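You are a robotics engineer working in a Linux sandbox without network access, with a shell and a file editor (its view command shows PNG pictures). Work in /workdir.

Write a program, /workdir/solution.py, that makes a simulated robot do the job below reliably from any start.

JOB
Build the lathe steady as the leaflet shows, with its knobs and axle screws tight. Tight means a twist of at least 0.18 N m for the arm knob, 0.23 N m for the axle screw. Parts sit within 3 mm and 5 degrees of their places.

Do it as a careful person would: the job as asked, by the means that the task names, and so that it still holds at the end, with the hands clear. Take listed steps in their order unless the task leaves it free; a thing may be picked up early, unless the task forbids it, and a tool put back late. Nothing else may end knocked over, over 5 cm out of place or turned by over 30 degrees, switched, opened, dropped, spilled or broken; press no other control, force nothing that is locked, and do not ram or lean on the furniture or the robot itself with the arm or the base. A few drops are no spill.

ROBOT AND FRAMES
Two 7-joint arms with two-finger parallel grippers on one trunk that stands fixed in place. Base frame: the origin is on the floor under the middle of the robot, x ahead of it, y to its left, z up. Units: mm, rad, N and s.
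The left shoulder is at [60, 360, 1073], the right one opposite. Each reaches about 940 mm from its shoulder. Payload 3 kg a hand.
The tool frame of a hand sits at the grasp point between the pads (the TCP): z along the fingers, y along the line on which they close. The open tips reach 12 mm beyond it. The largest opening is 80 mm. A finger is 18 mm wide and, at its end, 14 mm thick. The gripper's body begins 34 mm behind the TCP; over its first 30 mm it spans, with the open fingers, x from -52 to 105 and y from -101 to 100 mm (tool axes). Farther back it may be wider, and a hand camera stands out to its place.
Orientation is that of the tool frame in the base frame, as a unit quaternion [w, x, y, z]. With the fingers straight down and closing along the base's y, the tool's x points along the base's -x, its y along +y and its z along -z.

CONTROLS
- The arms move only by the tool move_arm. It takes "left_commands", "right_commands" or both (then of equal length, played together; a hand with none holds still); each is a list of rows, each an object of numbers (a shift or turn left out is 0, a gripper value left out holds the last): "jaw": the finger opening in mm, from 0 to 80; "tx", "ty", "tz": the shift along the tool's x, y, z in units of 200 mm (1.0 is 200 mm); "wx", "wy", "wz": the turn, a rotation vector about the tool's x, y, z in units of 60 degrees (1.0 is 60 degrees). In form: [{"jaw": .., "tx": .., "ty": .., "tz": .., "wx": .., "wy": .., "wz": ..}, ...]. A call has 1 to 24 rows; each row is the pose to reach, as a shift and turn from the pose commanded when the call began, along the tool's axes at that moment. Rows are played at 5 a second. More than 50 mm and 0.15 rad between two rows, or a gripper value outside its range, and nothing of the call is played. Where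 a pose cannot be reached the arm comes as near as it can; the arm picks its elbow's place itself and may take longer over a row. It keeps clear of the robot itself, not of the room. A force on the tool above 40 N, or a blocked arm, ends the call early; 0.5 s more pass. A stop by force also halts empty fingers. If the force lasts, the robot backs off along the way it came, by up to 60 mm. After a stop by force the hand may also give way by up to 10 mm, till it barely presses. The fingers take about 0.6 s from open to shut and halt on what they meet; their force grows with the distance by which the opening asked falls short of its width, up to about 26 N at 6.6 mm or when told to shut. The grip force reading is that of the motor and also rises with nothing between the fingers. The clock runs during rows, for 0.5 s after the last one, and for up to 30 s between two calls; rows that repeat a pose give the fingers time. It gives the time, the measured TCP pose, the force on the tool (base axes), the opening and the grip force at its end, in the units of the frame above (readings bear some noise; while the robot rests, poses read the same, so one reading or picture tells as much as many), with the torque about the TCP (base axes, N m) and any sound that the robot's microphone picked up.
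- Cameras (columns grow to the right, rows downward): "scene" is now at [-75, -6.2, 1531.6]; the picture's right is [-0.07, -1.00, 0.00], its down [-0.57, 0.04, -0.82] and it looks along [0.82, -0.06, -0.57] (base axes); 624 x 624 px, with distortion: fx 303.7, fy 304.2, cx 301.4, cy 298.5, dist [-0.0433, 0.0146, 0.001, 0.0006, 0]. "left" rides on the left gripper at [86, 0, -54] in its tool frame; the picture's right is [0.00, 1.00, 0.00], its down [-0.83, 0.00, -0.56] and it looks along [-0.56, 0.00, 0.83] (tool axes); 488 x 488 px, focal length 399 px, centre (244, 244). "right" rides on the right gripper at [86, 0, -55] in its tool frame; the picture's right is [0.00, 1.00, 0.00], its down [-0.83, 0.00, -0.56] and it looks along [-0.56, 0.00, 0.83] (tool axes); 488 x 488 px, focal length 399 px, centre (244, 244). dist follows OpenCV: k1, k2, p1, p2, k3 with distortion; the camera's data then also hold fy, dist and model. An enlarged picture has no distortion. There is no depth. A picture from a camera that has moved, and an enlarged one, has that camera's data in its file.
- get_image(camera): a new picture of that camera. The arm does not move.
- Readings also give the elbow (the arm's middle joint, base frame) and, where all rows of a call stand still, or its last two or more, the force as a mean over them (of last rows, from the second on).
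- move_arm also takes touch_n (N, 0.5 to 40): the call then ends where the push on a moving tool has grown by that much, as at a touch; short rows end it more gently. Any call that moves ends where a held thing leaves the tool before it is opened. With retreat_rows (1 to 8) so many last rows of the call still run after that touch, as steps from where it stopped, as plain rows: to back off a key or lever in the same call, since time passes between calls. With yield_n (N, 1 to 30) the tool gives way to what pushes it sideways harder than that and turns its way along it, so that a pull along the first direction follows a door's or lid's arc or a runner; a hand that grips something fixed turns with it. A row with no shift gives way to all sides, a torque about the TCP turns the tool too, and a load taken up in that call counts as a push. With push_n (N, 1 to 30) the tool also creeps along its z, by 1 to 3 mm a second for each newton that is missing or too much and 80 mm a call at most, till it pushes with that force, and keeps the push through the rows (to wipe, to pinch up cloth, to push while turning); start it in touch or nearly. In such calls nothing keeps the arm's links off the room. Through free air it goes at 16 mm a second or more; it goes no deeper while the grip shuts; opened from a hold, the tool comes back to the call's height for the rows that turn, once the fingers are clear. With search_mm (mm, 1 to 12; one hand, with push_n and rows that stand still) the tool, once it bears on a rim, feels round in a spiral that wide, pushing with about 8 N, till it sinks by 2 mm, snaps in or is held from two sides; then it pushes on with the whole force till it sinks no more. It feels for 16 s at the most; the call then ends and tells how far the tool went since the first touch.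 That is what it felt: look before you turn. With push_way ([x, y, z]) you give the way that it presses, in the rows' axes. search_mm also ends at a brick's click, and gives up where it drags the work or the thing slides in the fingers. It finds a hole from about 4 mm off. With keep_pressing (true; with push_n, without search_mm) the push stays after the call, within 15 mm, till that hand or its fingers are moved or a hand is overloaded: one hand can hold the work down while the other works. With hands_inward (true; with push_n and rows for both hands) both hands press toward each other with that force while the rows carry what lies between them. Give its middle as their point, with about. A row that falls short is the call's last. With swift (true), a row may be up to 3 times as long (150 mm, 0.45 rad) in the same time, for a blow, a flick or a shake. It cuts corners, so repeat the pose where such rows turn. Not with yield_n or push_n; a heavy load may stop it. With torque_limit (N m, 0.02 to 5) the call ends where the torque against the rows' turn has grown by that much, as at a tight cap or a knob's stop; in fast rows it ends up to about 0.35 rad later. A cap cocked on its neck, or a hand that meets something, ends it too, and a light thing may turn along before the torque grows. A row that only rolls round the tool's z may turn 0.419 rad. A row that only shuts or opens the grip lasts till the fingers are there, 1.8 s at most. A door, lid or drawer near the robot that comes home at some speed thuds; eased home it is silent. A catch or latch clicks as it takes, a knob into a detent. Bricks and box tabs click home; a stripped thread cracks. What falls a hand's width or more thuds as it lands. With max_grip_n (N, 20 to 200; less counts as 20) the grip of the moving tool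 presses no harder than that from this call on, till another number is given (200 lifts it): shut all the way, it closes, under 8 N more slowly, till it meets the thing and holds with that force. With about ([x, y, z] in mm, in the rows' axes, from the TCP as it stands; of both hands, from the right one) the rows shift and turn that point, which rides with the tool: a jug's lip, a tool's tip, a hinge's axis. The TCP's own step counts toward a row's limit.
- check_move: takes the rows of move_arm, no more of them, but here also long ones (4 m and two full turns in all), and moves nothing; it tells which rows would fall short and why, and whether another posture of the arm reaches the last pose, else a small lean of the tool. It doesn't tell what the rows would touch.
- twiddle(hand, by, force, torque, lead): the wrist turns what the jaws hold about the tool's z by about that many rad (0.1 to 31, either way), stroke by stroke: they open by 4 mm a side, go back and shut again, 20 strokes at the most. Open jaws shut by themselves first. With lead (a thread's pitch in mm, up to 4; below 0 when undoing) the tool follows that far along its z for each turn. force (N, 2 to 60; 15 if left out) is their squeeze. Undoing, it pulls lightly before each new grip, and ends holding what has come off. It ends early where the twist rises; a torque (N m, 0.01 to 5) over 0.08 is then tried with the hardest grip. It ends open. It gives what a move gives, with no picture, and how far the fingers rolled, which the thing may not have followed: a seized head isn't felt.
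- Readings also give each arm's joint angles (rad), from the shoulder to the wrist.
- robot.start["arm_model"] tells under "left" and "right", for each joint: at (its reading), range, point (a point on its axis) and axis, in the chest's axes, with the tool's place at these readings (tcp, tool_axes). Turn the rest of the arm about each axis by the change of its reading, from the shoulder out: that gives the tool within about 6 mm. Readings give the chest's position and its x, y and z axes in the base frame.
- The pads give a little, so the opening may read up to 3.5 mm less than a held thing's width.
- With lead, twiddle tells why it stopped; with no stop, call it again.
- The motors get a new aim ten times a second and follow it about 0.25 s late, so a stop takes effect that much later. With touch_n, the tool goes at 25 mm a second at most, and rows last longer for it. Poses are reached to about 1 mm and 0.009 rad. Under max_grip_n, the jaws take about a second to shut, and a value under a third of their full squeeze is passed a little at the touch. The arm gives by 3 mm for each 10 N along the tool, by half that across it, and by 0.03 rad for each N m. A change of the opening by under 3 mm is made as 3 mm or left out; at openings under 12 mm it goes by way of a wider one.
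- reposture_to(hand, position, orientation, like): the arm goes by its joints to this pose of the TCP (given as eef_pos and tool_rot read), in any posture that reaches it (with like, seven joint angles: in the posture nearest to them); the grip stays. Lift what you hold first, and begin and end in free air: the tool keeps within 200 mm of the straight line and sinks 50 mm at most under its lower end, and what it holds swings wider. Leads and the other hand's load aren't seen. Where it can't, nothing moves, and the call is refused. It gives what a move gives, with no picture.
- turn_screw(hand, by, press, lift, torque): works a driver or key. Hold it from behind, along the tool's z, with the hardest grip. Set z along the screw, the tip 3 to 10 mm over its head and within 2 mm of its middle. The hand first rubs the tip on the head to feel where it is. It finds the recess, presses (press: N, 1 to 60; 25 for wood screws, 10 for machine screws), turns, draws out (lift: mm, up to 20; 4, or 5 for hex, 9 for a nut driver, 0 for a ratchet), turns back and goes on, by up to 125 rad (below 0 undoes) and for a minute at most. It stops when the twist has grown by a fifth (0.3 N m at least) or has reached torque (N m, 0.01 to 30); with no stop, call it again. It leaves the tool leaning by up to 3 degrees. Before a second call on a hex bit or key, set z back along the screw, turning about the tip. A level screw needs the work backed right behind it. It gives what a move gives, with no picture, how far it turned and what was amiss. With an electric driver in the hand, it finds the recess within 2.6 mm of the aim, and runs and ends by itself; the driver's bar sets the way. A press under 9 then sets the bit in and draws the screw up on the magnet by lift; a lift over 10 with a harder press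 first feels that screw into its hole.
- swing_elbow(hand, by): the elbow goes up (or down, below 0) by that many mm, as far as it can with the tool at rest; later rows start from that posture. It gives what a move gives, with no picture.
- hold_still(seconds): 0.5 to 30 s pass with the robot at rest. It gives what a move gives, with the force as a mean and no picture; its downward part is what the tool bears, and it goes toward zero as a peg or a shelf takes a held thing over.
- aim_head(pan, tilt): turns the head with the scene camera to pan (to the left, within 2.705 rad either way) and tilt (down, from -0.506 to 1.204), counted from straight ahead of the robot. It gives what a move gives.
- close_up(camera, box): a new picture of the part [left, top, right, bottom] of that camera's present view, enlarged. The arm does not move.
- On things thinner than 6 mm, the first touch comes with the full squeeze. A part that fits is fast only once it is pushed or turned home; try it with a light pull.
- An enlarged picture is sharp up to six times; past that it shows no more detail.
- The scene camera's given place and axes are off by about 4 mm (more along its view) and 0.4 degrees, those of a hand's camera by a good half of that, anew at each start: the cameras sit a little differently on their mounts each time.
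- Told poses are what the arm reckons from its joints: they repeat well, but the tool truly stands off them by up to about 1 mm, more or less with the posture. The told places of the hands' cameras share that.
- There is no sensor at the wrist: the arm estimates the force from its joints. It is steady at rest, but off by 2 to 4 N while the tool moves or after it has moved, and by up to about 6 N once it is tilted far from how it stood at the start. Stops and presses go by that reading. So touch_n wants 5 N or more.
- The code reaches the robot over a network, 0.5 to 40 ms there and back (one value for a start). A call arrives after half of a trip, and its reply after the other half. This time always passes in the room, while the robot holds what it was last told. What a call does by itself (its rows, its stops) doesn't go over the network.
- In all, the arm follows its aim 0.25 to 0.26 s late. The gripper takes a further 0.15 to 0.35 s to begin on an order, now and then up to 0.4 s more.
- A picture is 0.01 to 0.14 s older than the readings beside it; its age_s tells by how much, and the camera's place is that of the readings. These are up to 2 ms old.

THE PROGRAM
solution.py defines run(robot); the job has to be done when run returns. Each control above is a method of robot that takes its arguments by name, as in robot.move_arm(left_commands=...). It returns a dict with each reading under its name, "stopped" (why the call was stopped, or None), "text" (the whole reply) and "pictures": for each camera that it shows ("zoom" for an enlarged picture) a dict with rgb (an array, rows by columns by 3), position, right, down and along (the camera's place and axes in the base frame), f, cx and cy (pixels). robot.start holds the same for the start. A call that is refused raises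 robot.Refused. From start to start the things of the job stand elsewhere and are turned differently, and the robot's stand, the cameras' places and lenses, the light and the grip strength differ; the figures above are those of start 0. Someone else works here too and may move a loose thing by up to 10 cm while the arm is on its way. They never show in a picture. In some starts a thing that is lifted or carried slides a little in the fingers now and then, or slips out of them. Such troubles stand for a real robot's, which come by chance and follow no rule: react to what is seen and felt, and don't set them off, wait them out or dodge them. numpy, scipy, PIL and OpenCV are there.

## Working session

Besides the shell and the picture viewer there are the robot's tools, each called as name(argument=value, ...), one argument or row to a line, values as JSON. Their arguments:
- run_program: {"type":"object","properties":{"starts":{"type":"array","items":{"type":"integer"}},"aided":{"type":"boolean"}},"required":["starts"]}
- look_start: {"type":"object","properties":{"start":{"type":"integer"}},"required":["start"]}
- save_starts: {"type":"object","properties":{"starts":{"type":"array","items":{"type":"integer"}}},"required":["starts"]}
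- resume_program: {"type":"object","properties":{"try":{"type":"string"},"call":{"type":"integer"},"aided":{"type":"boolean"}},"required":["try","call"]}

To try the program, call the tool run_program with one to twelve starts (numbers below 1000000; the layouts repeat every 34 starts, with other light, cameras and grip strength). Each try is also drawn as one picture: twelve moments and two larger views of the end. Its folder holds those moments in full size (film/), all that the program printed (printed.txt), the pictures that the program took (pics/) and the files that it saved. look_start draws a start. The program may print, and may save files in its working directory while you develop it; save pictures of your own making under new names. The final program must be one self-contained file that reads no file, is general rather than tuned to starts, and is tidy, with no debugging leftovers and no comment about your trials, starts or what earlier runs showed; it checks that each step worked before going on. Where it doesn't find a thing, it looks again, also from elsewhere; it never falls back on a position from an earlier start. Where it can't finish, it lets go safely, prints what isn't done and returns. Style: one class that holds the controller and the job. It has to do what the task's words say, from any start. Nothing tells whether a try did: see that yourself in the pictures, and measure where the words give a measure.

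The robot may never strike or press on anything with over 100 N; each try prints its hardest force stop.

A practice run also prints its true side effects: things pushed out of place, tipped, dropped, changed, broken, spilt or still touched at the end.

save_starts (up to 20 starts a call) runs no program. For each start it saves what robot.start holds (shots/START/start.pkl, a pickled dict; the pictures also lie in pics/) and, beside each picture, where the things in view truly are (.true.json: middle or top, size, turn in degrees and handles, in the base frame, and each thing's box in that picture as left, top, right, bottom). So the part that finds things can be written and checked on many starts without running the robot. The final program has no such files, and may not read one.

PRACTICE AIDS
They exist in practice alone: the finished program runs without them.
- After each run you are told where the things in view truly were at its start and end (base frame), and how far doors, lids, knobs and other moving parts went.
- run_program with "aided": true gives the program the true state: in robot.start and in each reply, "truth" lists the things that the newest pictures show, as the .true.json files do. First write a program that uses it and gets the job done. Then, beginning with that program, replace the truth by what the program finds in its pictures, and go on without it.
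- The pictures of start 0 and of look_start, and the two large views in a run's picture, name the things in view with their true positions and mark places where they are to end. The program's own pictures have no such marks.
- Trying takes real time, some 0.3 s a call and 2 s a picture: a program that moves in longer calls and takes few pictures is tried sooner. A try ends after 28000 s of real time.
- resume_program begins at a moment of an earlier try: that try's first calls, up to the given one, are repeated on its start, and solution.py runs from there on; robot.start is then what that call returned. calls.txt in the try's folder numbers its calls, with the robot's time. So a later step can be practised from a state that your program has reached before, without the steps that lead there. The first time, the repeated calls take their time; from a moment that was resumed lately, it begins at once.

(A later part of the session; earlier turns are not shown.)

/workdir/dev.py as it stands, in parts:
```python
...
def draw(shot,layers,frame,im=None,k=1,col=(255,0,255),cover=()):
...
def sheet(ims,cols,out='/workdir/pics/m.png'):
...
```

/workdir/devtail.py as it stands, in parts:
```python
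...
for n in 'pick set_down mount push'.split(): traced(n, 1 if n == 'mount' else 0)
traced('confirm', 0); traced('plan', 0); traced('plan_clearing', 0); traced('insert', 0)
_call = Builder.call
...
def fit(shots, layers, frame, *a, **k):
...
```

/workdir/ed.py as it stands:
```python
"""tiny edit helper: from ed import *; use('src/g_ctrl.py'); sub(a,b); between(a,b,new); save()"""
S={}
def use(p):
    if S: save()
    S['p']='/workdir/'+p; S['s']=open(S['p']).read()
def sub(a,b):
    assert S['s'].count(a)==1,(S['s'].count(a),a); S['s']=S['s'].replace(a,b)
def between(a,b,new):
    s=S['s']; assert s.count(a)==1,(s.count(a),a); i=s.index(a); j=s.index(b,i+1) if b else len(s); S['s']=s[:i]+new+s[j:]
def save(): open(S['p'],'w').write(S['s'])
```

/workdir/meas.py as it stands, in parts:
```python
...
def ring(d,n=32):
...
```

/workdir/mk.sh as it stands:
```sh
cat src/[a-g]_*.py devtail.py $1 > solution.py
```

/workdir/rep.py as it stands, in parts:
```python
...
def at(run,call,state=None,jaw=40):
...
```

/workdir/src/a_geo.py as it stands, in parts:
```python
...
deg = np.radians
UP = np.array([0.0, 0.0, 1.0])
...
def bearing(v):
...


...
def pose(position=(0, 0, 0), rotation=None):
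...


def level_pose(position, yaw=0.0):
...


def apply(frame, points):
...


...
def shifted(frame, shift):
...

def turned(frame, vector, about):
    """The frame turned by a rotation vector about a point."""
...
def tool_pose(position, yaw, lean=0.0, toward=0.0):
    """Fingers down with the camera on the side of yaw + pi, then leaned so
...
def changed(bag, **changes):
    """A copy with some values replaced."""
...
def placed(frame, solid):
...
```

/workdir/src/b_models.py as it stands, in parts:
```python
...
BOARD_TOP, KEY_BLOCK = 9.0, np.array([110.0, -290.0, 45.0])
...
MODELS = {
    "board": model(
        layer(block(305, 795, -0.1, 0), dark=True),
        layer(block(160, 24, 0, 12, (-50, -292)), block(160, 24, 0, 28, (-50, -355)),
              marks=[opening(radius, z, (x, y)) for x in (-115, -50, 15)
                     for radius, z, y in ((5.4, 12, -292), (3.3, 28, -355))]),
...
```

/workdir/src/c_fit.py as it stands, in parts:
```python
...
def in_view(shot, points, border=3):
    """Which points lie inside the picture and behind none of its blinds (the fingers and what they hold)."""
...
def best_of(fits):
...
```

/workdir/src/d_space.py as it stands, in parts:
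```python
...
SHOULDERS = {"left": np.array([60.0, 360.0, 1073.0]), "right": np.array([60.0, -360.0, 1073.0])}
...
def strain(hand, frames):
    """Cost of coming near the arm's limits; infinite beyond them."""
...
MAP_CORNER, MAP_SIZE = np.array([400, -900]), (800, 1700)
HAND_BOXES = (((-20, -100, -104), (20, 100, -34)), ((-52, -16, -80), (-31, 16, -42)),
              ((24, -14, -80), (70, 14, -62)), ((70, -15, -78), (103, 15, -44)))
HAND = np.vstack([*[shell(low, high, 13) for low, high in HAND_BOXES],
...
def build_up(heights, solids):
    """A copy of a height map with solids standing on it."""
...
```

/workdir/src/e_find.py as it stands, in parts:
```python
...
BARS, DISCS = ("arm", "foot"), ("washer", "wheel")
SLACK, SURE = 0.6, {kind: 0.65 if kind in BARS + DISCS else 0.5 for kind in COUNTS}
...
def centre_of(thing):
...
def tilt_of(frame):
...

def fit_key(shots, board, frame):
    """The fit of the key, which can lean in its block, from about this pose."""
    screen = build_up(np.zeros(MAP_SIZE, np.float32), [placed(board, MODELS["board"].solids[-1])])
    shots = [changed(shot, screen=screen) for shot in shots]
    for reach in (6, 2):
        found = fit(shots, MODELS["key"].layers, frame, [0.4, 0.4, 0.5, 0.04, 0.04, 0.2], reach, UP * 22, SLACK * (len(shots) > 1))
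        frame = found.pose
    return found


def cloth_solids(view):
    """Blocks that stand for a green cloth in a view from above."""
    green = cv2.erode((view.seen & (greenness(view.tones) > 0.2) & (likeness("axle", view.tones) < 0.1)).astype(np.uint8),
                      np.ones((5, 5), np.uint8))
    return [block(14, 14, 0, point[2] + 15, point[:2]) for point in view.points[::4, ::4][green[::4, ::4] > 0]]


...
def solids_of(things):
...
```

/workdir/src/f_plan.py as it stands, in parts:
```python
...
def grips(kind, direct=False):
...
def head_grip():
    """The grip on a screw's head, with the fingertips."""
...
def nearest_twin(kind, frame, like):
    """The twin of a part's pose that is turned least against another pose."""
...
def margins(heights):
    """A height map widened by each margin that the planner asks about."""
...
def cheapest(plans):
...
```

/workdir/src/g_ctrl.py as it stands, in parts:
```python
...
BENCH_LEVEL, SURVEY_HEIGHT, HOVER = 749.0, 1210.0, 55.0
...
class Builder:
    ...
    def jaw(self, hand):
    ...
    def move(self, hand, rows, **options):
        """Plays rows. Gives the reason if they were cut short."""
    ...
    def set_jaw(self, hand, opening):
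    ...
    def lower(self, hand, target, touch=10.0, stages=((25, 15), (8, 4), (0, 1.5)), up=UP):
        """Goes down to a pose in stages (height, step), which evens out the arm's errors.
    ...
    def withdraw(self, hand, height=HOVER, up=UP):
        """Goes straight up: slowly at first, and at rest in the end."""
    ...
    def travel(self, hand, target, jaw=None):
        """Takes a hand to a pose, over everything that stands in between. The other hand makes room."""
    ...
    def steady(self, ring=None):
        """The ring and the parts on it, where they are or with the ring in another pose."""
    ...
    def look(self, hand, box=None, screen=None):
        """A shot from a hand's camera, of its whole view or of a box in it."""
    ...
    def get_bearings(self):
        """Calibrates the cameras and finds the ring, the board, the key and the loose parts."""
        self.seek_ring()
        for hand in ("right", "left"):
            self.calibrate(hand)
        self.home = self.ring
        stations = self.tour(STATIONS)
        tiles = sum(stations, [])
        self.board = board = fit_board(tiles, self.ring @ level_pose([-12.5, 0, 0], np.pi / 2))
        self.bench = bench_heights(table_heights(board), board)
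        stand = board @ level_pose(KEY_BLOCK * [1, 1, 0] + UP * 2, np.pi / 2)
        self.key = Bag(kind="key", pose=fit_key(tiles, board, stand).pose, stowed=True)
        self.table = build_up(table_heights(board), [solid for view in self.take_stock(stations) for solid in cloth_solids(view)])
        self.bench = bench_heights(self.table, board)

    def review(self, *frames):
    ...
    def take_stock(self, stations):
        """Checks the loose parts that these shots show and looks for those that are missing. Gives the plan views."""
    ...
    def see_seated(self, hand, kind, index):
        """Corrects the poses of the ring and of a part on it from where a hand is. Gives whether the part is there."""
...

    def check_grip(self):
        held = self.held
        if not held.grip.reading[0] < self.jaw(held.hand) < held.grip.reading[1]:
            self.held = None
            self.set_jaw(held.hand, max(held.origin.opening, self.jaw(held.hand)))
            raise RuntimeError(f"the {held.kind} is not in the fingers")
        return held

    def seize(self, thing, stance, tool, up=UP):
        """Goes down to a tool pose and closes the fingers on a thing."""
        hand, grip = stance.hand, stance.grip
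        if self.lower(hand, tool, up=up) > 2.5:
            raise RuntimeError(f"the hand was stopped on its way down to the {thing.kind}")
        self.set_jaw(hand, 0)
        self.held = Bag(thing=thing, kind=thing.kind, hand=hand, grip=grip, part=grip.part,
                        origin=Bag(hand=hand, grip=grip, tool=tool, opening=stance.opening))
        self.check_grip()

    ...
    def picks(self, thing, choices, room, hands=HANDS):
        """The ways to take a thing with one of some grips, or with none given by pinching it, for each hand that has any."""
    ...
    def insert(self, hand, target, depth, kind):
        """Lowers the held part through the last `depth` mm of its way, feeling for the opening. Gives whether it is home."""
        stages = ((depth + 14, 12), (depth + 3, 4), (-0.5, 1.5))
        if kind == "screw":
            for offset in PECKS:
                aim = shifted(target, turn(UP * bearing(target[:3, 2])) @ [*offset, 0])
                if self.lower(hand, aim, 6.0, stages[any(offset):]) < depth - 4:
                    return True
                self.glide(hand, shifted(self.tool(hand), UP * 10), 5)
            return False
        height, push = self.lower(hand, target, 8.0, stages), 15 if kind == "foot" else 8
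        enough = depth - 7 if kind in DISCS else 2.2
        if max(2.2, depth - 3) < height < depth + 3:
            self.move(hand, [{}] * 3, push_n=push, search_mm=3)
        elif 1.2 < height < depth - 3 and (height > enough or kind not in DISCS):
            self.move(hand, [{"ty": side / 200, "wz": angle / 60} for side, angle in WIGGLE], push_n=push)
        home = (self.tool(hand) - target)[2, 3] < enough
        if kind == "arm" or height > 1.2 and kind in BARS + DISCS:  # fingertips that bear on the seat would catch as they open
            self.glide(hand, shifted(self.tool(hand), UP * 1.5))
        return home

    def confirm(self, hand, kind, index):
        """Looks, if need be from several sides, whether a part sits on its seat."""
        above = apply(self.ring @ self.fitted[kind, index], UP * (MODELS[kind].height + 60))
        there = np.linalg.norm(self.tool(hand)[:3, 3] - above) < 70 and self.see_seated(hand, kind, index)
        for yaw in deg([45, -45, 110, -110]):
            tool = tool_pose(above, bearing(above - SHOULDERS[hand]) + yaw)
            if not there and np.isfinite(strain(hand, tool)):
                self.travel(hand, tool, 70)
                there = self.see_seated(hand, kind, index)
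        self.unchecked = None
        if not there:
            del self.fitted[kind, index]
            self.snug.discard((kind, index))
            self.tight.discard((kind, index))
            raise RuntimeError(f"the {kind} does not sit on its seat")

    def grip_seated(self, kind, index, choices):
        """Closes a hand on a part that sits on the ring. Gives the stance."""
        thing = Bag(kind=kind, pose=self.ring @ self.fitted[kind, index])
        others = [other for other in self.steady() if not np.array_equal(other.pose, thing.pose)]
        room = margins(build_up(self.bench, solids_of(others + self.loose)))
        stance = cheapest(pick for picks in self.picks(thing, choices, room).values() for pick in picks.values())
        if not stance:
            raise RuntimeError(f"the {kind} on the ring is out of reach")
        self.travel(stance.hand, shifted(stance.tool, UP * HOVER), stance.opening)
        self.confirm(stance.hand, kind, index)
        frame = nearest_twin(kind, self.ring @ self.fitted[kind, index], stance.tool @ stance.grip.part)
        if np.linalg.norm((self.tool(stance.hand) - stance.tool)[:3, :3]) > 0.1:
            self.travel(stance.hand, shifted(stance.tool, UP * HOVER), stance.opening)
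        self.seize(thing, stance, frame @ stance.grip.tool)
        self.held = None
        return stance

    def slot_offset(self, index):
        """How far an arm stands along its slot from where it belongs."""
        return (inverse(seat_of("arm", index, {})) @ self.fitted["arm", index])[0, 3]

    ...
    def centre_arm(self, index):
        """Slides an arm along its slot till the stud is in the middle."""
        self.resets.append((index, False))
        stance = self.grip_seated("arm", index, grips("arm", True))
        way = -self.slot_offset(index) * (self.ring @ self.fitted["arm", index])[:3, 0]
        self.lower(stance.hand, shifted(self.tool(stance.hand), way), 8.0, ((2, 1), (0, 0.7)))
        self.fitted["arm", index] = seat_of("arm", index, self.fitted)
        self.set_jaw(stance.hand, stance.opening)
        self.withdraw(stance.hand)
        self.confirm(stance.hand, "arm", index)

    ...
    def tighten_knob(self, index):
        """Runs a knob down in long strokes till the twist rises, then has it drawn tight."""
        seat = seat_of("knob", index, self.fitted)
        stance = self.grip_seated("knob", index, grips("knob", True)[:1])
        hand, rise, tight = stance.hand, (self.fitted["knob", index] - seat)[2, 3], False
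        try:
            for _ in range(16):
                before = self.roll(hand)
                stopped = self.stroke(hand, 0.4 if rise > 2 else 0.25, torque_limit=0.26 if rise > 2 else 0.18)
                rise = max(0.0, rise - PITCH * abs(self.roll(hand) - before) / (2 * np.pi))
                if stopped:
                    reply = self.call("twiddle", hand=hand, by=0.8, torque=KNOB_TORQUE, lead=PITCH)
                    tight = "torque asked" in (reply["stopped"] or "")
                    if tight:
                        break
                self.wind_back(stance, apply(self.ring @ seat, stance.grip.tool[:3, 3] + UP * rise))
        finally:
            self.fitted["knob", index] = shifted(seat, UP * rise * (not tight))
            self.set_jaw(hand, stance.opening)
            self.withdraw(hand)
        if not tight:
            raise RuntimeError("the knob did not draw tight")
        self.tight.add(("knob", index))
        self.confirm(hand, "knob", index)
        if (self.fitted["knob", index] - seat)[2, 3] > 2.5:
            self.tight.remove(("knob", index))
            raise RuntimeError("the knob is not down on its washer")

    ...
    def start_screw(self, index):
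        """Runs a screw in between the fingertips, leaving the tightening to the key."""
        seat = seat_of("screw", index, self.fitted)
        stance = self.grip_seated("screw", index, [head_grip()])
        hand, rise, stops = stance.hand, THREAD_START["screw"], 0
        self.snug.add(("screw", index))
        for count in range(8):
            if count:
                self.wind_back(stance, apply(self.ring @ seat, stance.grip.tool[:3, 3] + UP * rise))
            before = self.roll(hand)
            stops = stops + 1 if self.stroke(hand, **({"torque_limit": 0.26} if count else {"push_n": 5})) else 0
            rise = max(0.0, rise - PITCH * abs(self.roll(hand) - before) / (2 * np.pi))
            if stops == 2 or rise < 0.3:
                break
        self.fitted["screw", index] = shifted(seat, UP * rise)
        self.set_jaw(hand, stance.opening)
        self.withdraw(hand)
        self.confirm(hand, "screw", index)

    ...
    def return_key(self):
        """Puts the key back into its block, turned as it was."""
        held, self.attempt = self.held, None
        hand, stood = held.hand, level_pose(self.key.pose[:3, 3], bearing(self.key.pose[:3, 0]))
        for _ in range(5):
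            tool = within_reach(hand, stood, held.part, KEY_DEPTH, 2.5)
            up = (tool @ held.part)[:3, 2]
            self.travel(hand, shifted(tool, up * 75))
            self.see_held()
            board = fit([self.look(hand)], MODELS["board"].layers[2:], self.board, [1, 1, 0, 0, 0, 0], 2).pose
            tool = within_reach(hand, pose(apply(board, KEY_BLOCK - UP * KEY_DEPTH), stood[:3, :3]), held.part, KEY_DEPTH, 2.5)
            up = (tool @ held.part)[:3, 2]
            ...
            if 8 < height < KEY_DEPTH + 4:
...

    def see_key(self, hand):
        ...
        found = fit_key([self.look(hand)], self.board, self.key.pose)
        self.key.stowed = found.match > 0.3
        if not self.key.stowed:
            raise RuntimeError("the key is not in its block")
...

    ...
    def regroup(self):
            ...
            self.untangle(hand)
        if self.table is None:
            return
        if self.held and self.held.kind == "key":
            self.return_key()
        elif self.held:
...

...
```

```bash
cd /workdir && cat rep.py dbg.py; sed -n 200,375p src/f_plan.py
```

```text
# replay of a real run's pictures: b = at(run, call) -> Builder with the last saved state <= call, whose look() gives that call's picture
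exec(open('/workdir/dev.py').read())
import pickle
np.set_printoptions(precision=2, suppress=True, linewidth=200)
def picture(f):
    p=json.load(open(f[:-4]+'.json')); p['rgb']=np.array(Image.open(f).convert('RGB')); return p
def cam(p):
    U,_,V=np.linalg.svd(np.c_[p['right'],p['down'],p['along']]); return pose(p['position'],U@V)
def pics(run):
    calls=[(int(l.split()[0]),l.split()[3]) for l in open(f'/workdir/runs/{run}/calls.txt') if l.split()[3] in('get_image','close_up')]
    files=[f for f in sorted(glob.glob(f'/workdir/runs/{run}/pics/*.png'),key=lambda f:int(os.path.basename(f).split('_')[0])) if not os.path.basename(f).startswith('000')]
    return dict(zip([c for c,_ in calls],files))
def at(run,call,state=None,jaw=40):
    b=Builder.__new__(Builder); b.resets=[]; b.phantoms=[]
    for f in sorted(glob.glob(f'/workdir/runs/{run}/state*.pkl')):
        if int(f[-8:-4])<=(state or call):
            s=pickle.load(open(f,'rb')); bench=s.pop('bench'); vars(b).update(s)
            if bench is not None: b.bench=bench.astype(np.float32)
    f=pics(run)[call]; b.hand='left' if 'left' in os.path.basename(f) else 'right'; p=picture(f)
    T=cam(p)@inverse(pose([86,0,-54.5],np.array([[0,1,0],[-.829,0,-.559],[-.559,0,.829]]).T))
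    b.tool=lambda hand:T; b.jaw=lambda hand:jaw
    b.call=lambda *a,**k:{'pictures':{'left':p,'right':p,'zoom':p}}
    return b
def survey(run, first=18, state=None):
    """the Builder after the survey, and the stations of tiles"""
    P=pics(run); calls=[c for c in P if c>=first and 'zoom' in P[c]][:24]
    b=at(run,calls[0],state or int(sorted(glob.glob(f'/workdir/runs/{run}/state*.pkl'))[0][-8:-4])); tiles=[]
    starts={h:picture(f'/workdir/runs/{run}/pics/000_{h}.png') for h in HANDS}
    for k,c in enumerate(calls):
        hand=STATIONS[k//4][0]; p=picture(P[c])
        T=cam(p)@inverse(pose([86,0,-54.5],np.array([[0,1,0],[-.829,0,-.559],[-.559,0,.829]]).T))
        b.tool=lambda hand:T; b.jaw=lambda hand:80; b.call=lambda *a,**k:{'pictures':{'zoom':p}}
        tiles.append(b.look(hand,[0,0,1,1]))
    return b,[tiles[i:i+4] for i in range(0,24,4)]
exec(open('/workdir/dev.py').read())
import pickle,time
np.set_printoptions(precision=2,suppress=True,linewidth=220)
def state(d,k=-1):
    b=Builder.__new__(Builder); fs=sorted(glob.glob(d+'/state*.pkl')); fs=fs[:k+1 or None]
    for f in fs:
        s=pickle.load(open(f,'rb')); B=s.pop('bench'); vars(b).update(s)
        if B is not None: b.bench=B.astype(np.float32)
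    b.bench=np.maximum(bench_of(b.board),np.where(b.bench>bench_of(b.board)+2,b.bench,0))
    return b
def top(b,c,r=90,k=2):
    H=b.heights(); x,y=(c[:2]-MAP_CORNER).astype(int); P=H[x-r:x+r,y-r:y+r][::-1,::-1]
    return cv2.resize(cv2.applyColorMap(np.clip((P-735)*5,0,255).astype(np.uint8),cv2.COLORMAP_TURBO)[...,::-1],None,fx=k,fy=k,interpolation=0)
def why(b,kind):
    ims=[]
    for t in [t for t in b.loose if t.kind==kind]:
        room=margins(b.heights(t)); P=b.picks(t,grips(kind),room)
        print(kind,centre_of(t),'tilt %.0f>%.0f'%(np.degrees(tilt_of(t.pose)),np.degrees(bearing(t.pose[:3,2]))),{h:sorted({p.grip.family for p in v.values()}) for h,v in P.items()})
        ims.append(top(b,centre_of(t)))
    room=margins(b.heights())
    for i in range(COUNTS[kind]):
        if (kind,i) not in b.fitted:
            F=b.ring@seat_of(kind,i,b.fitted); print('  seat',i,F[:3,3],{h:len(stances(h,twins(kind,F),grips(kind,True),room)) for h in HANDS})
    return ims
    clear = np.isfinite(cost)
    spare = headroom(room[7], tools[clear], HAND)
    cost[clear] += np.where(spare > 3, 1.5 * ramp(-spare, -12, -3), np.inf)
    return cost, opening


def stances(hand, frames, choices, room, rise=None, bias=None):
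    """For each grip that has room at one of a part's twin poses, the best way: cost, tool pose and opening.

    rise lifts the part (by default by the grip's own rise); bias adds a cost for tool poses.
    """
    if not choices:
        return {}
    tools = frames[None] @ np.array([grip.tool for grip in choices])[:, None]
    tools[..., 2, 3] += np.array([[grip.rise] for grip in choices]) if rise is None else rise
    which, _ = usable = np.nonzero((np.abs(tools[..., 2, 1]) < 0.36) & (tools[..., 2, 2] < -0.3))
    tools, widths = tools[usable], np.array([grip.width for grip in choices])[which]
    cost = (strain(hand, tools) * 3 + 0.2 * np.abs(posture(hand, tools)[2] + 0.4) + 8 * np.abs(tools[:, 2, 1])
            + 3 * (1 + tools[:, 2, 2]) + (bias(tools) if bias else 0))
    openings = np.zeros(len(tools))
    for width in np.unique(widths):
        group = np.isfinite(cost) & (widths == width)
        price, openings[group] = tightness(room, tools[group], float(width))
        cost[group] += price
    best = {}
    for index in np.argsort(cost)[:np.isfinite(cost).sum()]:
        grip = choices[which[index]]
        best.setdefault(id(grip), Bag(hand=hand, grip=grip, tool=tools[index], opening=openings[index], cost=cost[index]))
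    return best


def pairings(picks, puts):
    """Plans made of a pick and a put with the same grip."""
    return [Bag(pick=pick, put=puts[key], cost=pick.cost + pick.grip.cost + puts[key].cost)
            for key, pick in picks.items() if key in puts]


def cheapest(plans):
    return min(plans, key=lambda plan: plan.cost, default=None)


def varied(picks, each=4):
    """The best few picks of each family of grips."""
    families = {}
    for key, pick in sorted(picks.items(), key=lambda item: item[1].cost + item[1].grip.cost):
        families.setdefault(pick.grip.family, []).append((key, pick))
    return {key: pick for members in families.values() for key, pick in members[:each] + members[each::5][:each]}


def resting_places(kind, tilt, board, heights, rank):
    """Poses in which a part can lie on level, free ground, in the order given by rank(middles)."""
    grid = [(x, y, 0) for x in (-178, -141, *range(-120, 101, 30)) for y in range(-480, 481, 25)]
    spots, wide, narrow, found = apply(board, grid), widen(heights, 7), -widen(-heights, 3), []
    for rotation in attitudes(kind, [tilt], 30):
        points = (MODELS[kind].skin - MODELS[kind].middle) @ rotation.T
        tops = height_at(wide, spots[:, None] + points).max(1)
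        floors = height_at(narrow, spots[:, None] + points[points[:, 2] < points[:, 2].min() + 3]).min(1)
        for spot, top in zip(spots[tops - floors < 1], tops[tops - floors < 1]):
            if abs(top - board[2, 3]) < BOARD_TOP + 1:
                found.append(centred(kind, np.r_[spot[:2], top - points[:, 2].min()], rotation))
    ranks = rank(np.array([apply(frame, MODELS[kind].middle) for frame in found]).reshape(-1, 3))
    return [found[index] for index in np.argsort(ranks)[:np.isfinite(ranks).sum()]]


def plan_setting_down(kind, picks, rests, room, bias, sequel):
    """The best way to take a part to one of the rests. sequel(rest) is the cost of going on from there."""
    plans = []
    for rest in rests[:900]:
        frames = twins(kind, rest)
        plan = cheapest(plan for hand, own in picks.items() for plan in pairings(
            own, stances(hand, frames, [pick.grip for pick in own.values()], room, HOLDS[kind].drop, bias)))
        if plan:
            plan.cost += sequel(rest)
            plans += [plan] if np.isfinite(plan.cost) else []
        if len(plans) >= (16 if kind in ("screw", *BARS) else 8):
            break
    return cheapest(plans)


def pushes(hand, thing, way, length, room, own, bias):
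    """Ways to push a thing with shut fingers, `length` mm along a level direction. `own` is the thing's height map."""
    points, tips = apply(thing.pose, MODELS[thing.kind].skin), fingers(0, 0)
    aim = points[points[:, 2] > points[:, 2].max() - 2].mean(0) * [1, 1, 0]
    leans = [(0, 0), *product(deg([20, 40]), bearing(aim - SHOULDERS[hand]) + deg([0, 60, -60, 120, -120]))]
    for yaw, (lean, toward) in product(bearing(way) + deg([0, 90, 180, 270]), leans):
        tool = tool_pose(aim, yaw, lean, toward)
        path = np.array([shifted(tool, way * step - tool[:3, 2] * [9, 9, 0]) for step in np.arange(-75, length, 3)])
        floors, tops = -headroom(room[2], path, tips), -headroom(own, path, tips)
        levels = np.maximum.accumulate(floors[::-1])[::-1] + 1.5
        for start in np.flatnonzero((tops < levels)[:20] & (tops.max() > levels + 4)[:20])[-1:]:
            lane = np.array([shifted(frame, UP * levels[start]) for frame in path[start:start + length // 3 + 2]])
            cost = 3 * strain(hand, lane).max() + lean + (levels[start] - points[:, 2].min()) / 10 + np.max(bias(lane[:1]))
            if np.isfinite(cost) and headroom(room[7], lane[::3], HAND).min() > 3:
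                yield Bag(hand=hand, tool=lane[0], end=lane[-1], cost=cost, on_top=False, spare=0)


def drags(hand, thing, way, length, room, own, bias):
    """Ways to draw a thing along under the shut fingertips, which press on its middle or as near to that as they reach."""
    centre, tips = centre_of(thing), fingers(0, 0)
    outward = bearing(centre - SHOULDERS[hand])
    for short, lean, yaw in product((0, 4, 8, 12, 15), deg([0, 25, 38, 47]), deg([0, 180, 90, 270])):
        tool = tool_pose(centre - heading(outward) * short, outward + yaw, lean, outward)
        points = apply(tool, tips)
        edge = points[points[:, 2] < points[:, 2].min() + 1].mean(0)
        top = height_at(own, tool[:3, 3] - heading(outward) * 4)
        lane = np.array([shifted(tool, np.r_[tool[:2, 3], top - 4] - edge + way * step) for step in np.linspace(0, length, 8)])
        cost = 5 + 3 * strain(hand, lane).max() + short / 3 + lean + np.max(bias(lane[:1]))
        spare = min(headroom(room[2], lane, tips).min(), headroom(room[7], lane, HAND).min()) if np.isfinite(cost) else -1
        if spare > 0:
            yield Bag(hand=hand, tool=lane[0], end=lane[-1], cost=cost, on_top=True, spare=min(spare, 8))


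def plan_push(thing, room, bias, sequel):
    """The best push or drag that brings a thing to where the cost sequel(pose) of going on is finite."""
    points, plans = apply(thing.pose, MODELS[thing.kind].skin), []
    own, ground = widen(build_up(np.zeros(MAP_SIZE, np.float32), solids_of([thing])), 3), terrain(room[0])
    for way in map(heading, deg(np.arange(0, 360, 22.5))):
        for length in (18, 30, 60, 90, 120):
            lane = points + way * np.arange(3, length * 1.2, 3)[:, None, None]
            under = height_at(ground.narrow, lane)
            if (under > lane[..., 2] + 1.5).any() or under.min() < points[:, 2].min() - 25:
                break
            push = cheapest(push for hand in HANDS for manner in (pushes, drags)
                            for push in manner(hand, thing, way, length, room, own, bias))
            if push:
                push.cost += length / 40 + sequel(lowered(thing.kind, shifted(thing.pose, way * length), ground))
                plans += [push] if np.isfinite(push.cost) else []
    return cheapest(plans)


def seat_of(kind, index, fitted):
    """Where a part belongs, in the ring's frame. What sits on an arm's inner end follows that arm."""
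    if kind == "foot":
        return level_pose([-134, 0, RING_TOP], np.pi / 2)
    stud = level_pose(heading(STUDS[index]) * STUD_RADIUS, STUDS[index])
    arm = stud @ pose([-SLOT, 0, RING_TOP])
    if kind in ("arm", "washer", "knob"):
        return {"arm": arm, "washer": shifted(stud, UP * 30), "knob": shifted(stud, UP * 39)}[kind]
    seat = fitted.get(("arm", index), arm) @ pose([HOLE, 0, {"axle": 6, "wheel": 17, "screw": 0.5}[kind]])
    if kind == "screw":
        seat[:2, 3] = fitted.get(("wheel", index), seat)[:2, 3]
    return seat


def assembly(fitted, mute=lambda key: False):
    """The layers of the ring and of the parts on it, in the ring's frame, from the lowest up."""
    bare = [RING_TOP + sum(MODELS[kind].height for kind in ("arm", "washer") if (kind, index) in fitted) for index in range(3)]
    pegs = [cylinder(3, low, STUD_TOP, heading(a)[:2] * STUD_RADIUS, 0.8) for a, low in zip(STUDS, bare)]
    ring = [*MODELS["ring"].layers[:2], layer(*pegs, *MODELS["ring"].layers[2].solids[3:])]
    groups = [(key, frame, MODELS[key[0]].layers) for key, frame in fitted.items()] + [("ring", np.eye(4), ring)]
    layers = [layer(*[placed(frame, solid) for solid in part.solids], dark=part.dark, mute=mute(key),
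                    marks=[(apply(frame, points), frame[:3, :3] @ facing) for points, facing in part.marks])
              for key, frame, parts in groups for part in parts]
    return sorted(layers, key=lambda part: max(solid.cloud[:, 2].max() for solid in part.solids))


def ring_cost(frame, reach=790):
    """How hard the seats of a ring in this pose are to reach: 99 or more if one is beyond `reach`."""
    studs = apply(frame, [heading(a) * STUD_RADIUS for a in STUDS])
    axle = np.hypot(*(frame[:3, 3] - SHOULDERS["right"])[:2]) + STUD_RADIUS - SLOT + HOLE
    left, right = (np.hypot(*(studs - SHOULDERS[hand])[:, :2].T) for hand in HANDS)
    left, right, axle = (6 * ramp(span, 765, 800) ** 2 + 99 * (span > reach) for span in (left, right, axle))
    return np.minimum(left, 3 + right).sum() + axle


def ring_places(ring, home, board):
    """Poses close to the ring's first one in which every seat is within reach of a hand: (cost, pose), best first."""
    found = []
    for x, y, yaw in product(range(-64, 25, 4), range(-48, 49, 6), range(-27, 28, 3)):
        frame = level_pose(home[:3, 3] + [x, y, 0], bearing(home[:3, 0]) + deg(yaw))
        front = apply(inverse(board) @ frame, [heading(a) * STUD_RADIUS for a in STUDS])[:, 0].min()
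        moved = max(np.linalg.norm(apply(frame, point) - apply(home, point)) for point in ((0, 0, 0), (-12.5, 0, 0)))
        if moved < 65 and front > -162 and ring_cost(frame) < 99:
            away = np.linalg.norm(frame[:3, 3] - ring[:3, 3]) / 60 + abs(wrap(bearing(frame[:3, 0]) - bearing(ring[:3, 0])))
            found.append((ring_cost(frame) + away + max(0, moved - 43) / 2 + max(0, -148 - front) / 5, frame))
    return sorted(found, key=lambda place: place[0])
```

```bash
cd /workdir && cp -r src src_bak12 && cat > /tmp/e.py <<'EOF'
from ed import *
use('src/d_space.py')
sub('''              ((24, -14, -80), (70, 14, -62)), ((70, -15, -78), (103, 15, -44)))''',
    '''              ((24, -14, -80), (70, 14, -62)), ((70, -15, -78), (103, 15, -44)), ((-26, -95, -160), (26, 95, -105)))''')
save()
use('src/e_find.py')
between('def fit_key(', 'def cloth_solids', '''def fit_key(shots, board, frame):
    """The fit of the key, which can lean and turn in its block, from about this pose."""
    def settled(start):
        for reach in (6, 2):
            found = fit(shots, MODELS["key"].layers, start, [0.4, 0.4, 0.5, 0.04, 0.04, 0.2], reach, UP * 22, slack)
            start = found.pose
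        return found

    screen = build_up(np.zeros(MAP_SIZE, np.float32), [placed(board, MODELS["board"].solids[-1])])
    shots, slack = [changed(shot, screen=screen) for shot in shots], SLACK * (len(shots) > 1)
    found, tip = settled(frame), apply(board, KEY_BLOCK - UP * (KEY_BLOCK[2] - 2))
    yaws = bearing(frame[:3, 0]) + deg(np.arange(-84, 85, 12))
    return found if found.match > 0.7 else best_of([found, *(settled(level_pose(tip, yaw)) for yaw in yaws)])


''')
save()
use('src/g_ctrl.py')
sub('''        stand = board @ level_pose(KEY_BLOCK * [1, 1, 0] + UP * 2, np.pi / 2)
        self.key = Bag(kind="key", pose=fit_key(tiles, board, stand).pose, stowed=True)
''', '''        stand = fit_key(tiles, board, board @ level_pose(KEY_BLOCK * [1, 1, 0] + UP * 2, np.pi / 2)).pose
        self.key = Bag(kind="key", pose=stand, yaw=bearing(stand[:3, 0]), stowed=True)
''')
sub('''level_pose(self.key.pose[:3, 3], bearing(self.key.pose[:3, 0]))''', '''level_pose(self.key.pose[:3, 3], self.key.yaw)''')
sub('''        self.key.stowed = found.match > 0.3
''', '''        self.key.stowed = found.match > 0.4
''')
# slip-outs
between('    def check_grip(self):', '    def seize(', '''    def feel_grip(self):
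        """Opens fingers that have lost what they held."""
        held = self.held
        if held and not held.grip.reading[0] < self.jaw(held.hand) < held.grip.reading[1]:
            self.held = None
            self.set_jaw(held.hand, max(held.origin.opening, self.jaw(held.hand)))

    def check_grip(self):
        held = self.held
        self.feel_grip()
        if not self.held:
            raise RuntimeError(f"the {held.kind} is not in the fingers")
        return held

''')
sub('''        if self.table is None:
            return
        if self.held and''', '''        if self.table is None:
            return
        self.feel_grip()
        if self.held and''')
sub('''        self.take_stock(stations)

    def persist''', '''        if self.key.stowed and any(in_view(tile, centre_of(self.key)) for tile in sum(stations, [])):
            found = fit_key(sum(stations, []), self.board, self.key.pose)
            self.key.pose = found.pose if found.match > 0.6 else self.key.pose
        self.take_stock(stations)

    def persist''')
# insertion: a plain push first
sub('''        enough = depth - 7 if kind in DISCS else 2.2
        if max(2.2, depth - 3) < height < depth + 3:
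            self.move(hand, [{}] * 3, push_n=push, search_mm=3)
''', '''        enough, rim = depth - 7 if kind in DISCS else 2.2, max(2.2, depth - 3)
        if kind == "axle" and rim < height < depth + 3:  # its chamfer may only have brushed the rim
            self.move(hand, [{}] * 5, push_n=push)
            height = (self.tool(hand) - target)[2, 3]
        if rim < height < depth + 3:
            self.move(hand, [{}] * 3, push_n=push, search_mm=3)
''')
between('    def confirm(self, hand, kind, index):', '    def slot_offset', '''    def look_over(self, hand, kind, index):
        """Looks, if need be from several sides, whether a part sits on its seat."""
        above = apply(self.ring @ self.fitted[kind, index], UP * (MODELS[kind].height + 60))
        there = np.linalg.norm(self.tool(hand)[:3, 3] - above) < 70 and self.see_seated(hand, kind, index)
        for yaw in deg([45, -45, 110, -110]):
            tool = tool_pose(above, bearing(above - SHOULDERS[hand]) + yaw)
            if not there and np.isfinite(strain(hand, tool)):
                self.travel(hand, tool, 70)
                there = self.see_seated(hand, kind, index)
        return there

    def straighten(self, kind, index):
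        """Closes a hand around a seat, which sets a cocked part straight. Gives whether the part is then felt or seen."""
        stance, felt = self.hover_over(kind, index, seated_grips(kind)), False
        if self.lower(stance.hand, stance.tool) < 2.5:
            self.set_jaw(stance.hand, 0)
            felt = stance.grip.reading[0] < self.jaw(stance.hand) < stance.grip.width + 3.5
            self.set_jaw(stance.hand, stance.opening)
        self.withdraw(stance.hand)
        return self.look_over(stance.hand, kind, index) or felt

    def confirm(self, hand, kind, index):
        """Makes sure that a part sits on its seat."""
        there = self.look_over(hand, kind, index) or self.straighten(kind, index)
        self.unchecked = None
        if not there:
            del self.fitted[kind, index]
            self.snug.discard((kind, index))
            self.tight.discard((kind, index))
            raise RuntimeError(f"the {kind} does not sit on its seat")

    def hover_over(self, kind, index, choices):
        """Brings a hand over a part that sits on the ring, ready for one of some grips. Gives the stance."""
        thing = Bag(kind=kind, pose=self.ring @ self.fitted[kind, index])
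        others = [other for other in self.steady() if not np.array_equal(other.pose, thing.pose)]
        room = margins(build_up(self.bench, solids_of(others + self.loose)))
        stance = cheapest(pick for picks in self.picks(thing, choices, room).values() for pick in picks.values())
        if not stance:
            raise RuntimeError(f"the {kind} on the ring is out of reach")
        self.travel(stance.hand, shifted(stance.tool, UP * HOVER), stance.opening)
        return stance

    def grip_seated(self, kind, index):
        """Closes a hand on a part that sits on the ring. Gives the stance."""
        stance = self.hover_over(kind, index, seated_grips(kind))
        hover = self.tool(stance.hand)
        self.confirm(stance.hand, kind, index)
        if np.abs(self.tool(stance.hand) - hover).max() > 0.5:
            self.travel(stance.hand, hover, stance.opening)
        frame = nearest_twin(kind, self.ring @ self.fitted[kind, index], stance.tool @ stance.grip.part)
        self.seize(Bag(kind=kind), stance, frame @ stance.grip.tool)
        self.held = None
        return stance

''')
sub('''    def hover_over(self, kind, index, choices):
        """Brings a hand over a part that sits on the ring, ready for one of some grips. Gives the stance."""''',
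'''    def hover_over(self, kind, index):
        """Brings a hand over a part that sits on the ring, ready to grip it. Gives the stance."""''')
sub('''        stance = cheapest(pick for picks in self.picks(thing, choices, room).values() for pick in picks.values())
        if not stance:
            raise RuntimeError(f"the {kind} on''', '''        choices = [head_grip()] if kind == "screw" else grips(kind, True)[:1 if kind == "knob" else None]
        stance = cheapest(pick for picks in self.picks(thing, choices, room).values() for pick in picks.values())
        if not stance:
            raise RuntimeError(f"the {kind} on''')
sub('self.hover_over(kind, index, seated_grips(kind)), False', 'self.hover_over(kind, index), False')
sub('self.hover_over(kind, index, seated_grips(kind))\n', 'self.hover_over(kind, index)\n')
sub('self.grip_seated("arm", index, grips("arm", True))', 'self.grip_seated("arm", index)')
sub('''        stance = self.grip_seated("knob", index, grips("knob", True)[:1])
        hand, rise, tight''', '''        stance = self.grip_seated("knob", index)
        hand, rise, tight''')
sub('self.grip_seated("knob", index, grips("knob", True)[:1])', 'self.grip_seated("knob", index)')
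sub('self.grip_seated("screw", index, [head_grip()])', 'self.grip_seated("screw", index)')
save()
EOF
PYTHONPATH=. python3 /tmp/e.py && sed -i "s/traced('confirm', 0)/traced('straighten'); traced('confirm', 0)/" devtail.py && ./mk.sh && cat dev.py | head -20; cat mocks.sh plansims.sh; wc -l mock.py
```

```text
import json, glob, sys, os
from PIL import Image
for f in sorted(glob.glob('/workdir/src/[a-g]_*.py')): exec(compile(open(f).read(),f,'exec'))
def load(f,fingers=True):
    p=json.load(open(f[:-4]+'.json')); rgb=np.array(Image.open(f).convert('RGB'))
    A=np.c_[p['right'],p['down'],p['along']]; U,_,V=np.linalg.svd(A)
    s=Bag(frame=pose(p['position'],U@V),f=p['f'],centre=np.array([p['cx'],p['cy']])-0.5,image=rgb.astype(np.float32),size=np.array(rgb.shape[1::-1]),free=np.ones(rgb.shape[:2],np.uint8),screen=None,rgb=rgb,name=f)
    if fingers and 'zoom' not in f: s.free[345:,:112]=0; s.free[345:,385:]=0
    return s
def draw(shot,layers,frame,im=None,k=1,col=(255,0,255),cover=()):
    if im is None: im=cv2.resize(np.ascontiguousarray(shot.image.astype(np.uint8)),None,fx=k,fy=k,interpolation=cv2.INTER_CUBIC)
    P,N,D=outline(shot,layers,frame,3)
    for u in project(shot,apply(frame,P)):
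        x,y=np.round((u+0.5)*k-0.5).astype(int); im[y:y+1+(k>1),x:x+1+(k>1)]=col
    return im
def sheet(ims,cols,out='/workdir/pics/m.png'):
    h=max(i.shape[0] for i in ims); w=max(i.shape[1] for i in ims); rows=-(-len(ims)//cols)
    M=np.zeros((rows*h,cols*w,3),np.uint8)
    for k,i in enumerate(ims): M[k//cols*h:k//cols*h+i.shape[0],k%cols*w:k%cols*w+i.shape[1]]=i
    Image.fromarray(M).save(out)
export OMP_NUM_THREADS=1
echo "$@" | tr ' ' '\n' | xargs -P2 -I{} sh -c 'timeout 500 python3 mock.py {} > /tmp/o{}.txt 2>&1'
for n in "$@"; do echo "== $n relays $(grep -c 'idx None' /tmp/mock$n/log.txt)"; grep -E "MOCK (COL|UNR)|!!|END|Trace|Error" /tmp/mock$n/log.txt | cut -c1-200 | awk "!s[\$1]++" | head -${MAXL:-6}; tail -3 /tmp/o$n.txt | grep -v -E "Setback|built|Not done|Giving"; done
export OMP_NUM_THREADS=1
for n in "$@"; do echo gen/$n.pkl; done | xargs -P2 -n3 python3 plansim.py 2>&1
105 mock.py
```

```bash
cd /workdir && cat > /tmp/t.py <<'EOF'
exec(open('/workdir/rep.py').read())
import time
ims=[]
for run,call in (('030_start35',844),('030_start35',973),('030_start41',786)):
    b=at(run,call,jaw=45); b.hand='right'; s=b.look('right'); t=time.time()
    f=fit_key([s],b.board,b.key.pose); print(run,f.match,f.pose[:3,3],np.degrees(bearing(f.pose[:3,0])),np.degrees(tilt_of(f.pose)),time.time()-t)
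    ims.append(draw(s,MODELS['key'].layers,f.pose))
    for d in (30,60,85):
        f2=fit_key([s],b.board,turned(f.pose,UP*deg(d),f.pose[:3,3])); print('   from',d,f2.match,np.degrees(bearing(f2.pose[:3,0])))
sheet(ims,3)
EOF
python3 /tmp/t.py
```

```text
030_start35 0.7947440147399902 [ 863.59 -339.72  751.6 ] 72.64847454125795 1.9110534955632406 0.3610215187072754
   from 30 0.7965269684791565 72.65008121318762
   from 60 0.8188295364379883 72.09921941488186
   from 85 0.8188149929046631 72.09908260888383
030_start35 0.37001898884773254 [ 863.21 -339.68  750.82] 68.93796136695548 1.0670126385645182 0.36701273918151855
   from 30 0.7950016260147095 72.16869533891753
   from 60 0.7950109243392944 72.16839724629563
   from 85 0.7950121164321899 72.16831212223137
030_start41 0.9072486162185669 [ 865.25 -340.6   751.56] 90.24009774725158 2.0922543076640348 0.024419307708740234
   from 30 0.9072399735450745 90.25063849481911
   from 60 0.9072449207305908 90.25107140074715
   from 85 0.9072465896606445 90.25117085668933
```

View /workdir/pics/m.png

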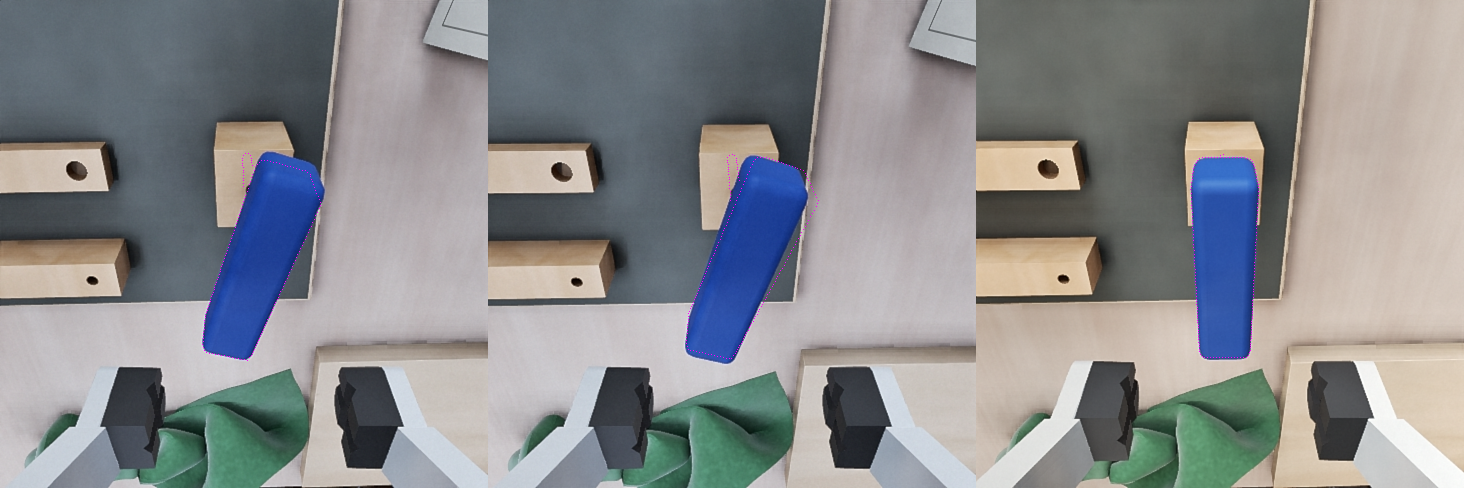

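```bash
cd /workdir && cat > /tmp/e.py <<'EOF'
from ed import *
use('src/e_find.py')
sub('''    def settled(start):
        for reach in (6, 2):''','''    def settled(start):
        for reach in (6, 4, 2):''')
sub('np.arange(-84, 85, 12)','np.arange(-85, 86, 5)')
save()
EOF
PYTHONPATH=. python3 /tmp/e.py && ./mk.sh && python3 /tmp/t.py && time ./plansims.sh 1001 1002 1003 1005 1008 1010 1011 1012 1013 1014 1015 1016 1019 2001 2>&1 | cut -c1-200
```

```text
030_start35 0.8165452480316162 [ 863.21 -340.13  751.36] 72.07282921523824 0.14937147510385768 1.2950718402862549
   from 30 0.816547155380249 72.07244026199766
   from 60 0.816547155380249 72.07244026199767
   from 85 0.816547155380249 72.07244026199766
030_start35 0.8067697882652283 [ 863.21 -340.04  751.31] 72.14619685575207 0.3902152400758446 1.3976879119873047
   from 30 0.8068203330039978 72.16972651602806
   from 60 0.8068203330039978 72.16972651602806
   from 85 0.8067710399627686 72.14617576017969
030_start41 0.9072677493095398 [ 865.15 -340.66  751.66] 90.23451385480399 2.0265829843006227 0.037481069564819336
   from 30 0.907257080078125 90.2471491249796
   from 60 0.907257080078125 90.24714912497963
   from 85 0.907257080078125 90.24714912497963
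1005.pkl ok 9s wa slide ar ar wa kn ax wh sc sc
Traceback (most recent call last):
  File "/workdir/plansim.py", line 31, in <module>
    for f in sys.argv[1:]: sim(f)
                           ~~~^^^
  File "/workdir/plansim.py", line 21, in sim
    b=Sim(pickle.load(open(f,'rb'))); t=time.process_time(); res='ok'
                      ~~~~^^^^^^^^
FileNotFoundError: [Errno 2] No such file or directory: 'gen/1008.pkl'
1001.pkl ok 17s kn wa slide ar wa kn ax ax PUSH-wheel sc
Traceback (most recent call last):
  File "/workdir/plansim.py", line 31, in <module>
    for f in sys.argv[1:]: sim(f)
                           ~~~^^^
  File "/workdir/plansim.py", line 21, in sim
    b=Sim(pickle.load(open(f,'rb'))); t=time.process_time(); res='ok'
                      ~~~~^^^^^^^^
FileNotFoundError: [Errno 2] No such file or directory: 'gen/1002.pkl'
1011.pkl ok 17s wa slide ar ar wa kn kn wh PINCH sc PINCH sc
1014.pkl ok 14s wa slide ar ar kn ax ax ax wh sc sc sc
1012.pkl ok 8s slide ar wa kn ax sc sc sc
1013.pkl ok 10s wa slide kn kn kn sc sc sc
1015.pkl ok 11s wa wa slide ar ar wa kn kn ax ax ax sc
Traceback (most recent call last):
  File "/workdir/plansim.py", line 31, in <module>
    for f in sys.argv[1:]: sim(f)
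                           ~~~^^^
  File "/workdir/plansim.py", line 21, in sim
    b=Sim(pickle.load(open(f,'rb'))); t=time.process_time(); res='ok'
                      ~~~~^^^^^^^^
FileNotFoundError: [Errno 2] No such file or directory: 'gen/1019.pkl'
1016.pkl ok 6s slide ar ar kn kn ax sc
real	0m51.417s
user	1m32.250s
sys	0m2.551s
```

```bash
cd /workdir && ls gen | tr '\n' ' '; time ./mocks.sh 1005 1012
```

```text
0.pkl 1.pkl 10.pkl 100.pkl 1000.pkl 1001.pkl 1003.pkl 1004.pkl 1005.pkl 101.pkl 1011.pkl 1012.pkl 1013.pkl 1014.pkl 1015.pkl 1016.pkl 1017.pkl 1018.pkl 102.pkl 103.pkl 104.pkl 105.pkl 106.pkl 107.pkl 108.pkl 109.pkl 11.pkl 110.pkl 111.pkl 112.pkl 113.pkl 114.pkl 115.pkl 116.pkl 117.pkl 118.pkl 119.pkl 12.pkl 13.pkl 14.pkl 15.pkl 16.pkl 17.pkl 18.pkl 19.pkl 2.pkl 20.pkl 2000.pkl 2001.pkl 2002.pkl 2003.pkl 2004.pkl 2005.pkl 2006.pkl 2007.pkl 2008.pkl 2009.pkl 2010.pkl 2011.pkl 2012.pkl 2013.pkl 2014.pkl 2015.pkl 2016.pkl 2017.pkl 2018.pkl 2019.pkl 21.pkl 22.pkl 23.pkl 24.pkl 25.pkl 26.pkl 27.pkl 28.pkl 29.pkl 3.pkl 30.pkl 3000.pkl 3001.pkl 3002.pkl 3003.pkl 3004.pkl 3005.pkl 3006.pkl 3007.pkl 3008.pkl 3009.pkl 3010.pkl 3011.pkl 3012.pkl 3013.pkl 3014.pkl 3015.pkl 3016.pkl 3017.pkl 3018.pkl 3019.pkl 3020.pkl 3021.pkl 3022.pkl 3023.pkl 3024.pkl 3025.pkl 3026.pkl 3027.pkl 3028.pkl 3029.pkl 31.pkl 32.pkl 33.pkl 34.pkl 35.pkl 36.pkl 37.pkl 38.pkl 39.pkl 4.pkl 40.pkl 41.pkl 42.pkl 43.pkl 44.pkl 45.pkl 46.pkl 47.pkl 48.pkl 49.pkl 5.pkl 50.pkl 51.pkl 52.pkl 53.pkl 54.pkl 55.pkl 56.pkl 57.pkl 58.pkl 59.pkl 6.pkl 60.pkl 61.pkl 62.pkl 63.pkl 64.pkl 65.pkl 66.pkl 67.pkl 68.pkl 69.pkl 7.pkl 70.pkl 71.pkl 72.pkl 73.pkl 74.pkl 75.pkl 76.pkl 77.pkl 78.pkl 79.pkl 8.pkl 80.pkl 81.pkl 82.pkl 83.pkl 84.pkl 85.pkl 86.pkl 87.pkl 88.pkl 89.pkl 9.pkl 90.pkl 91.pkl 92.pkl 93.pkl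 94.pkl 95.pkl 96.pkl 97.pkl 98.pkl 99.pkl notes3.txt == 1005 relays 10
 804 1394.9 END undone [] real 102 cpu 89
== 1012 relays 7
 765 1349.1 END undone [] real 92 cpu 83
real	1m42.640s
user	2m51.299s
sys	0m0.875s
```

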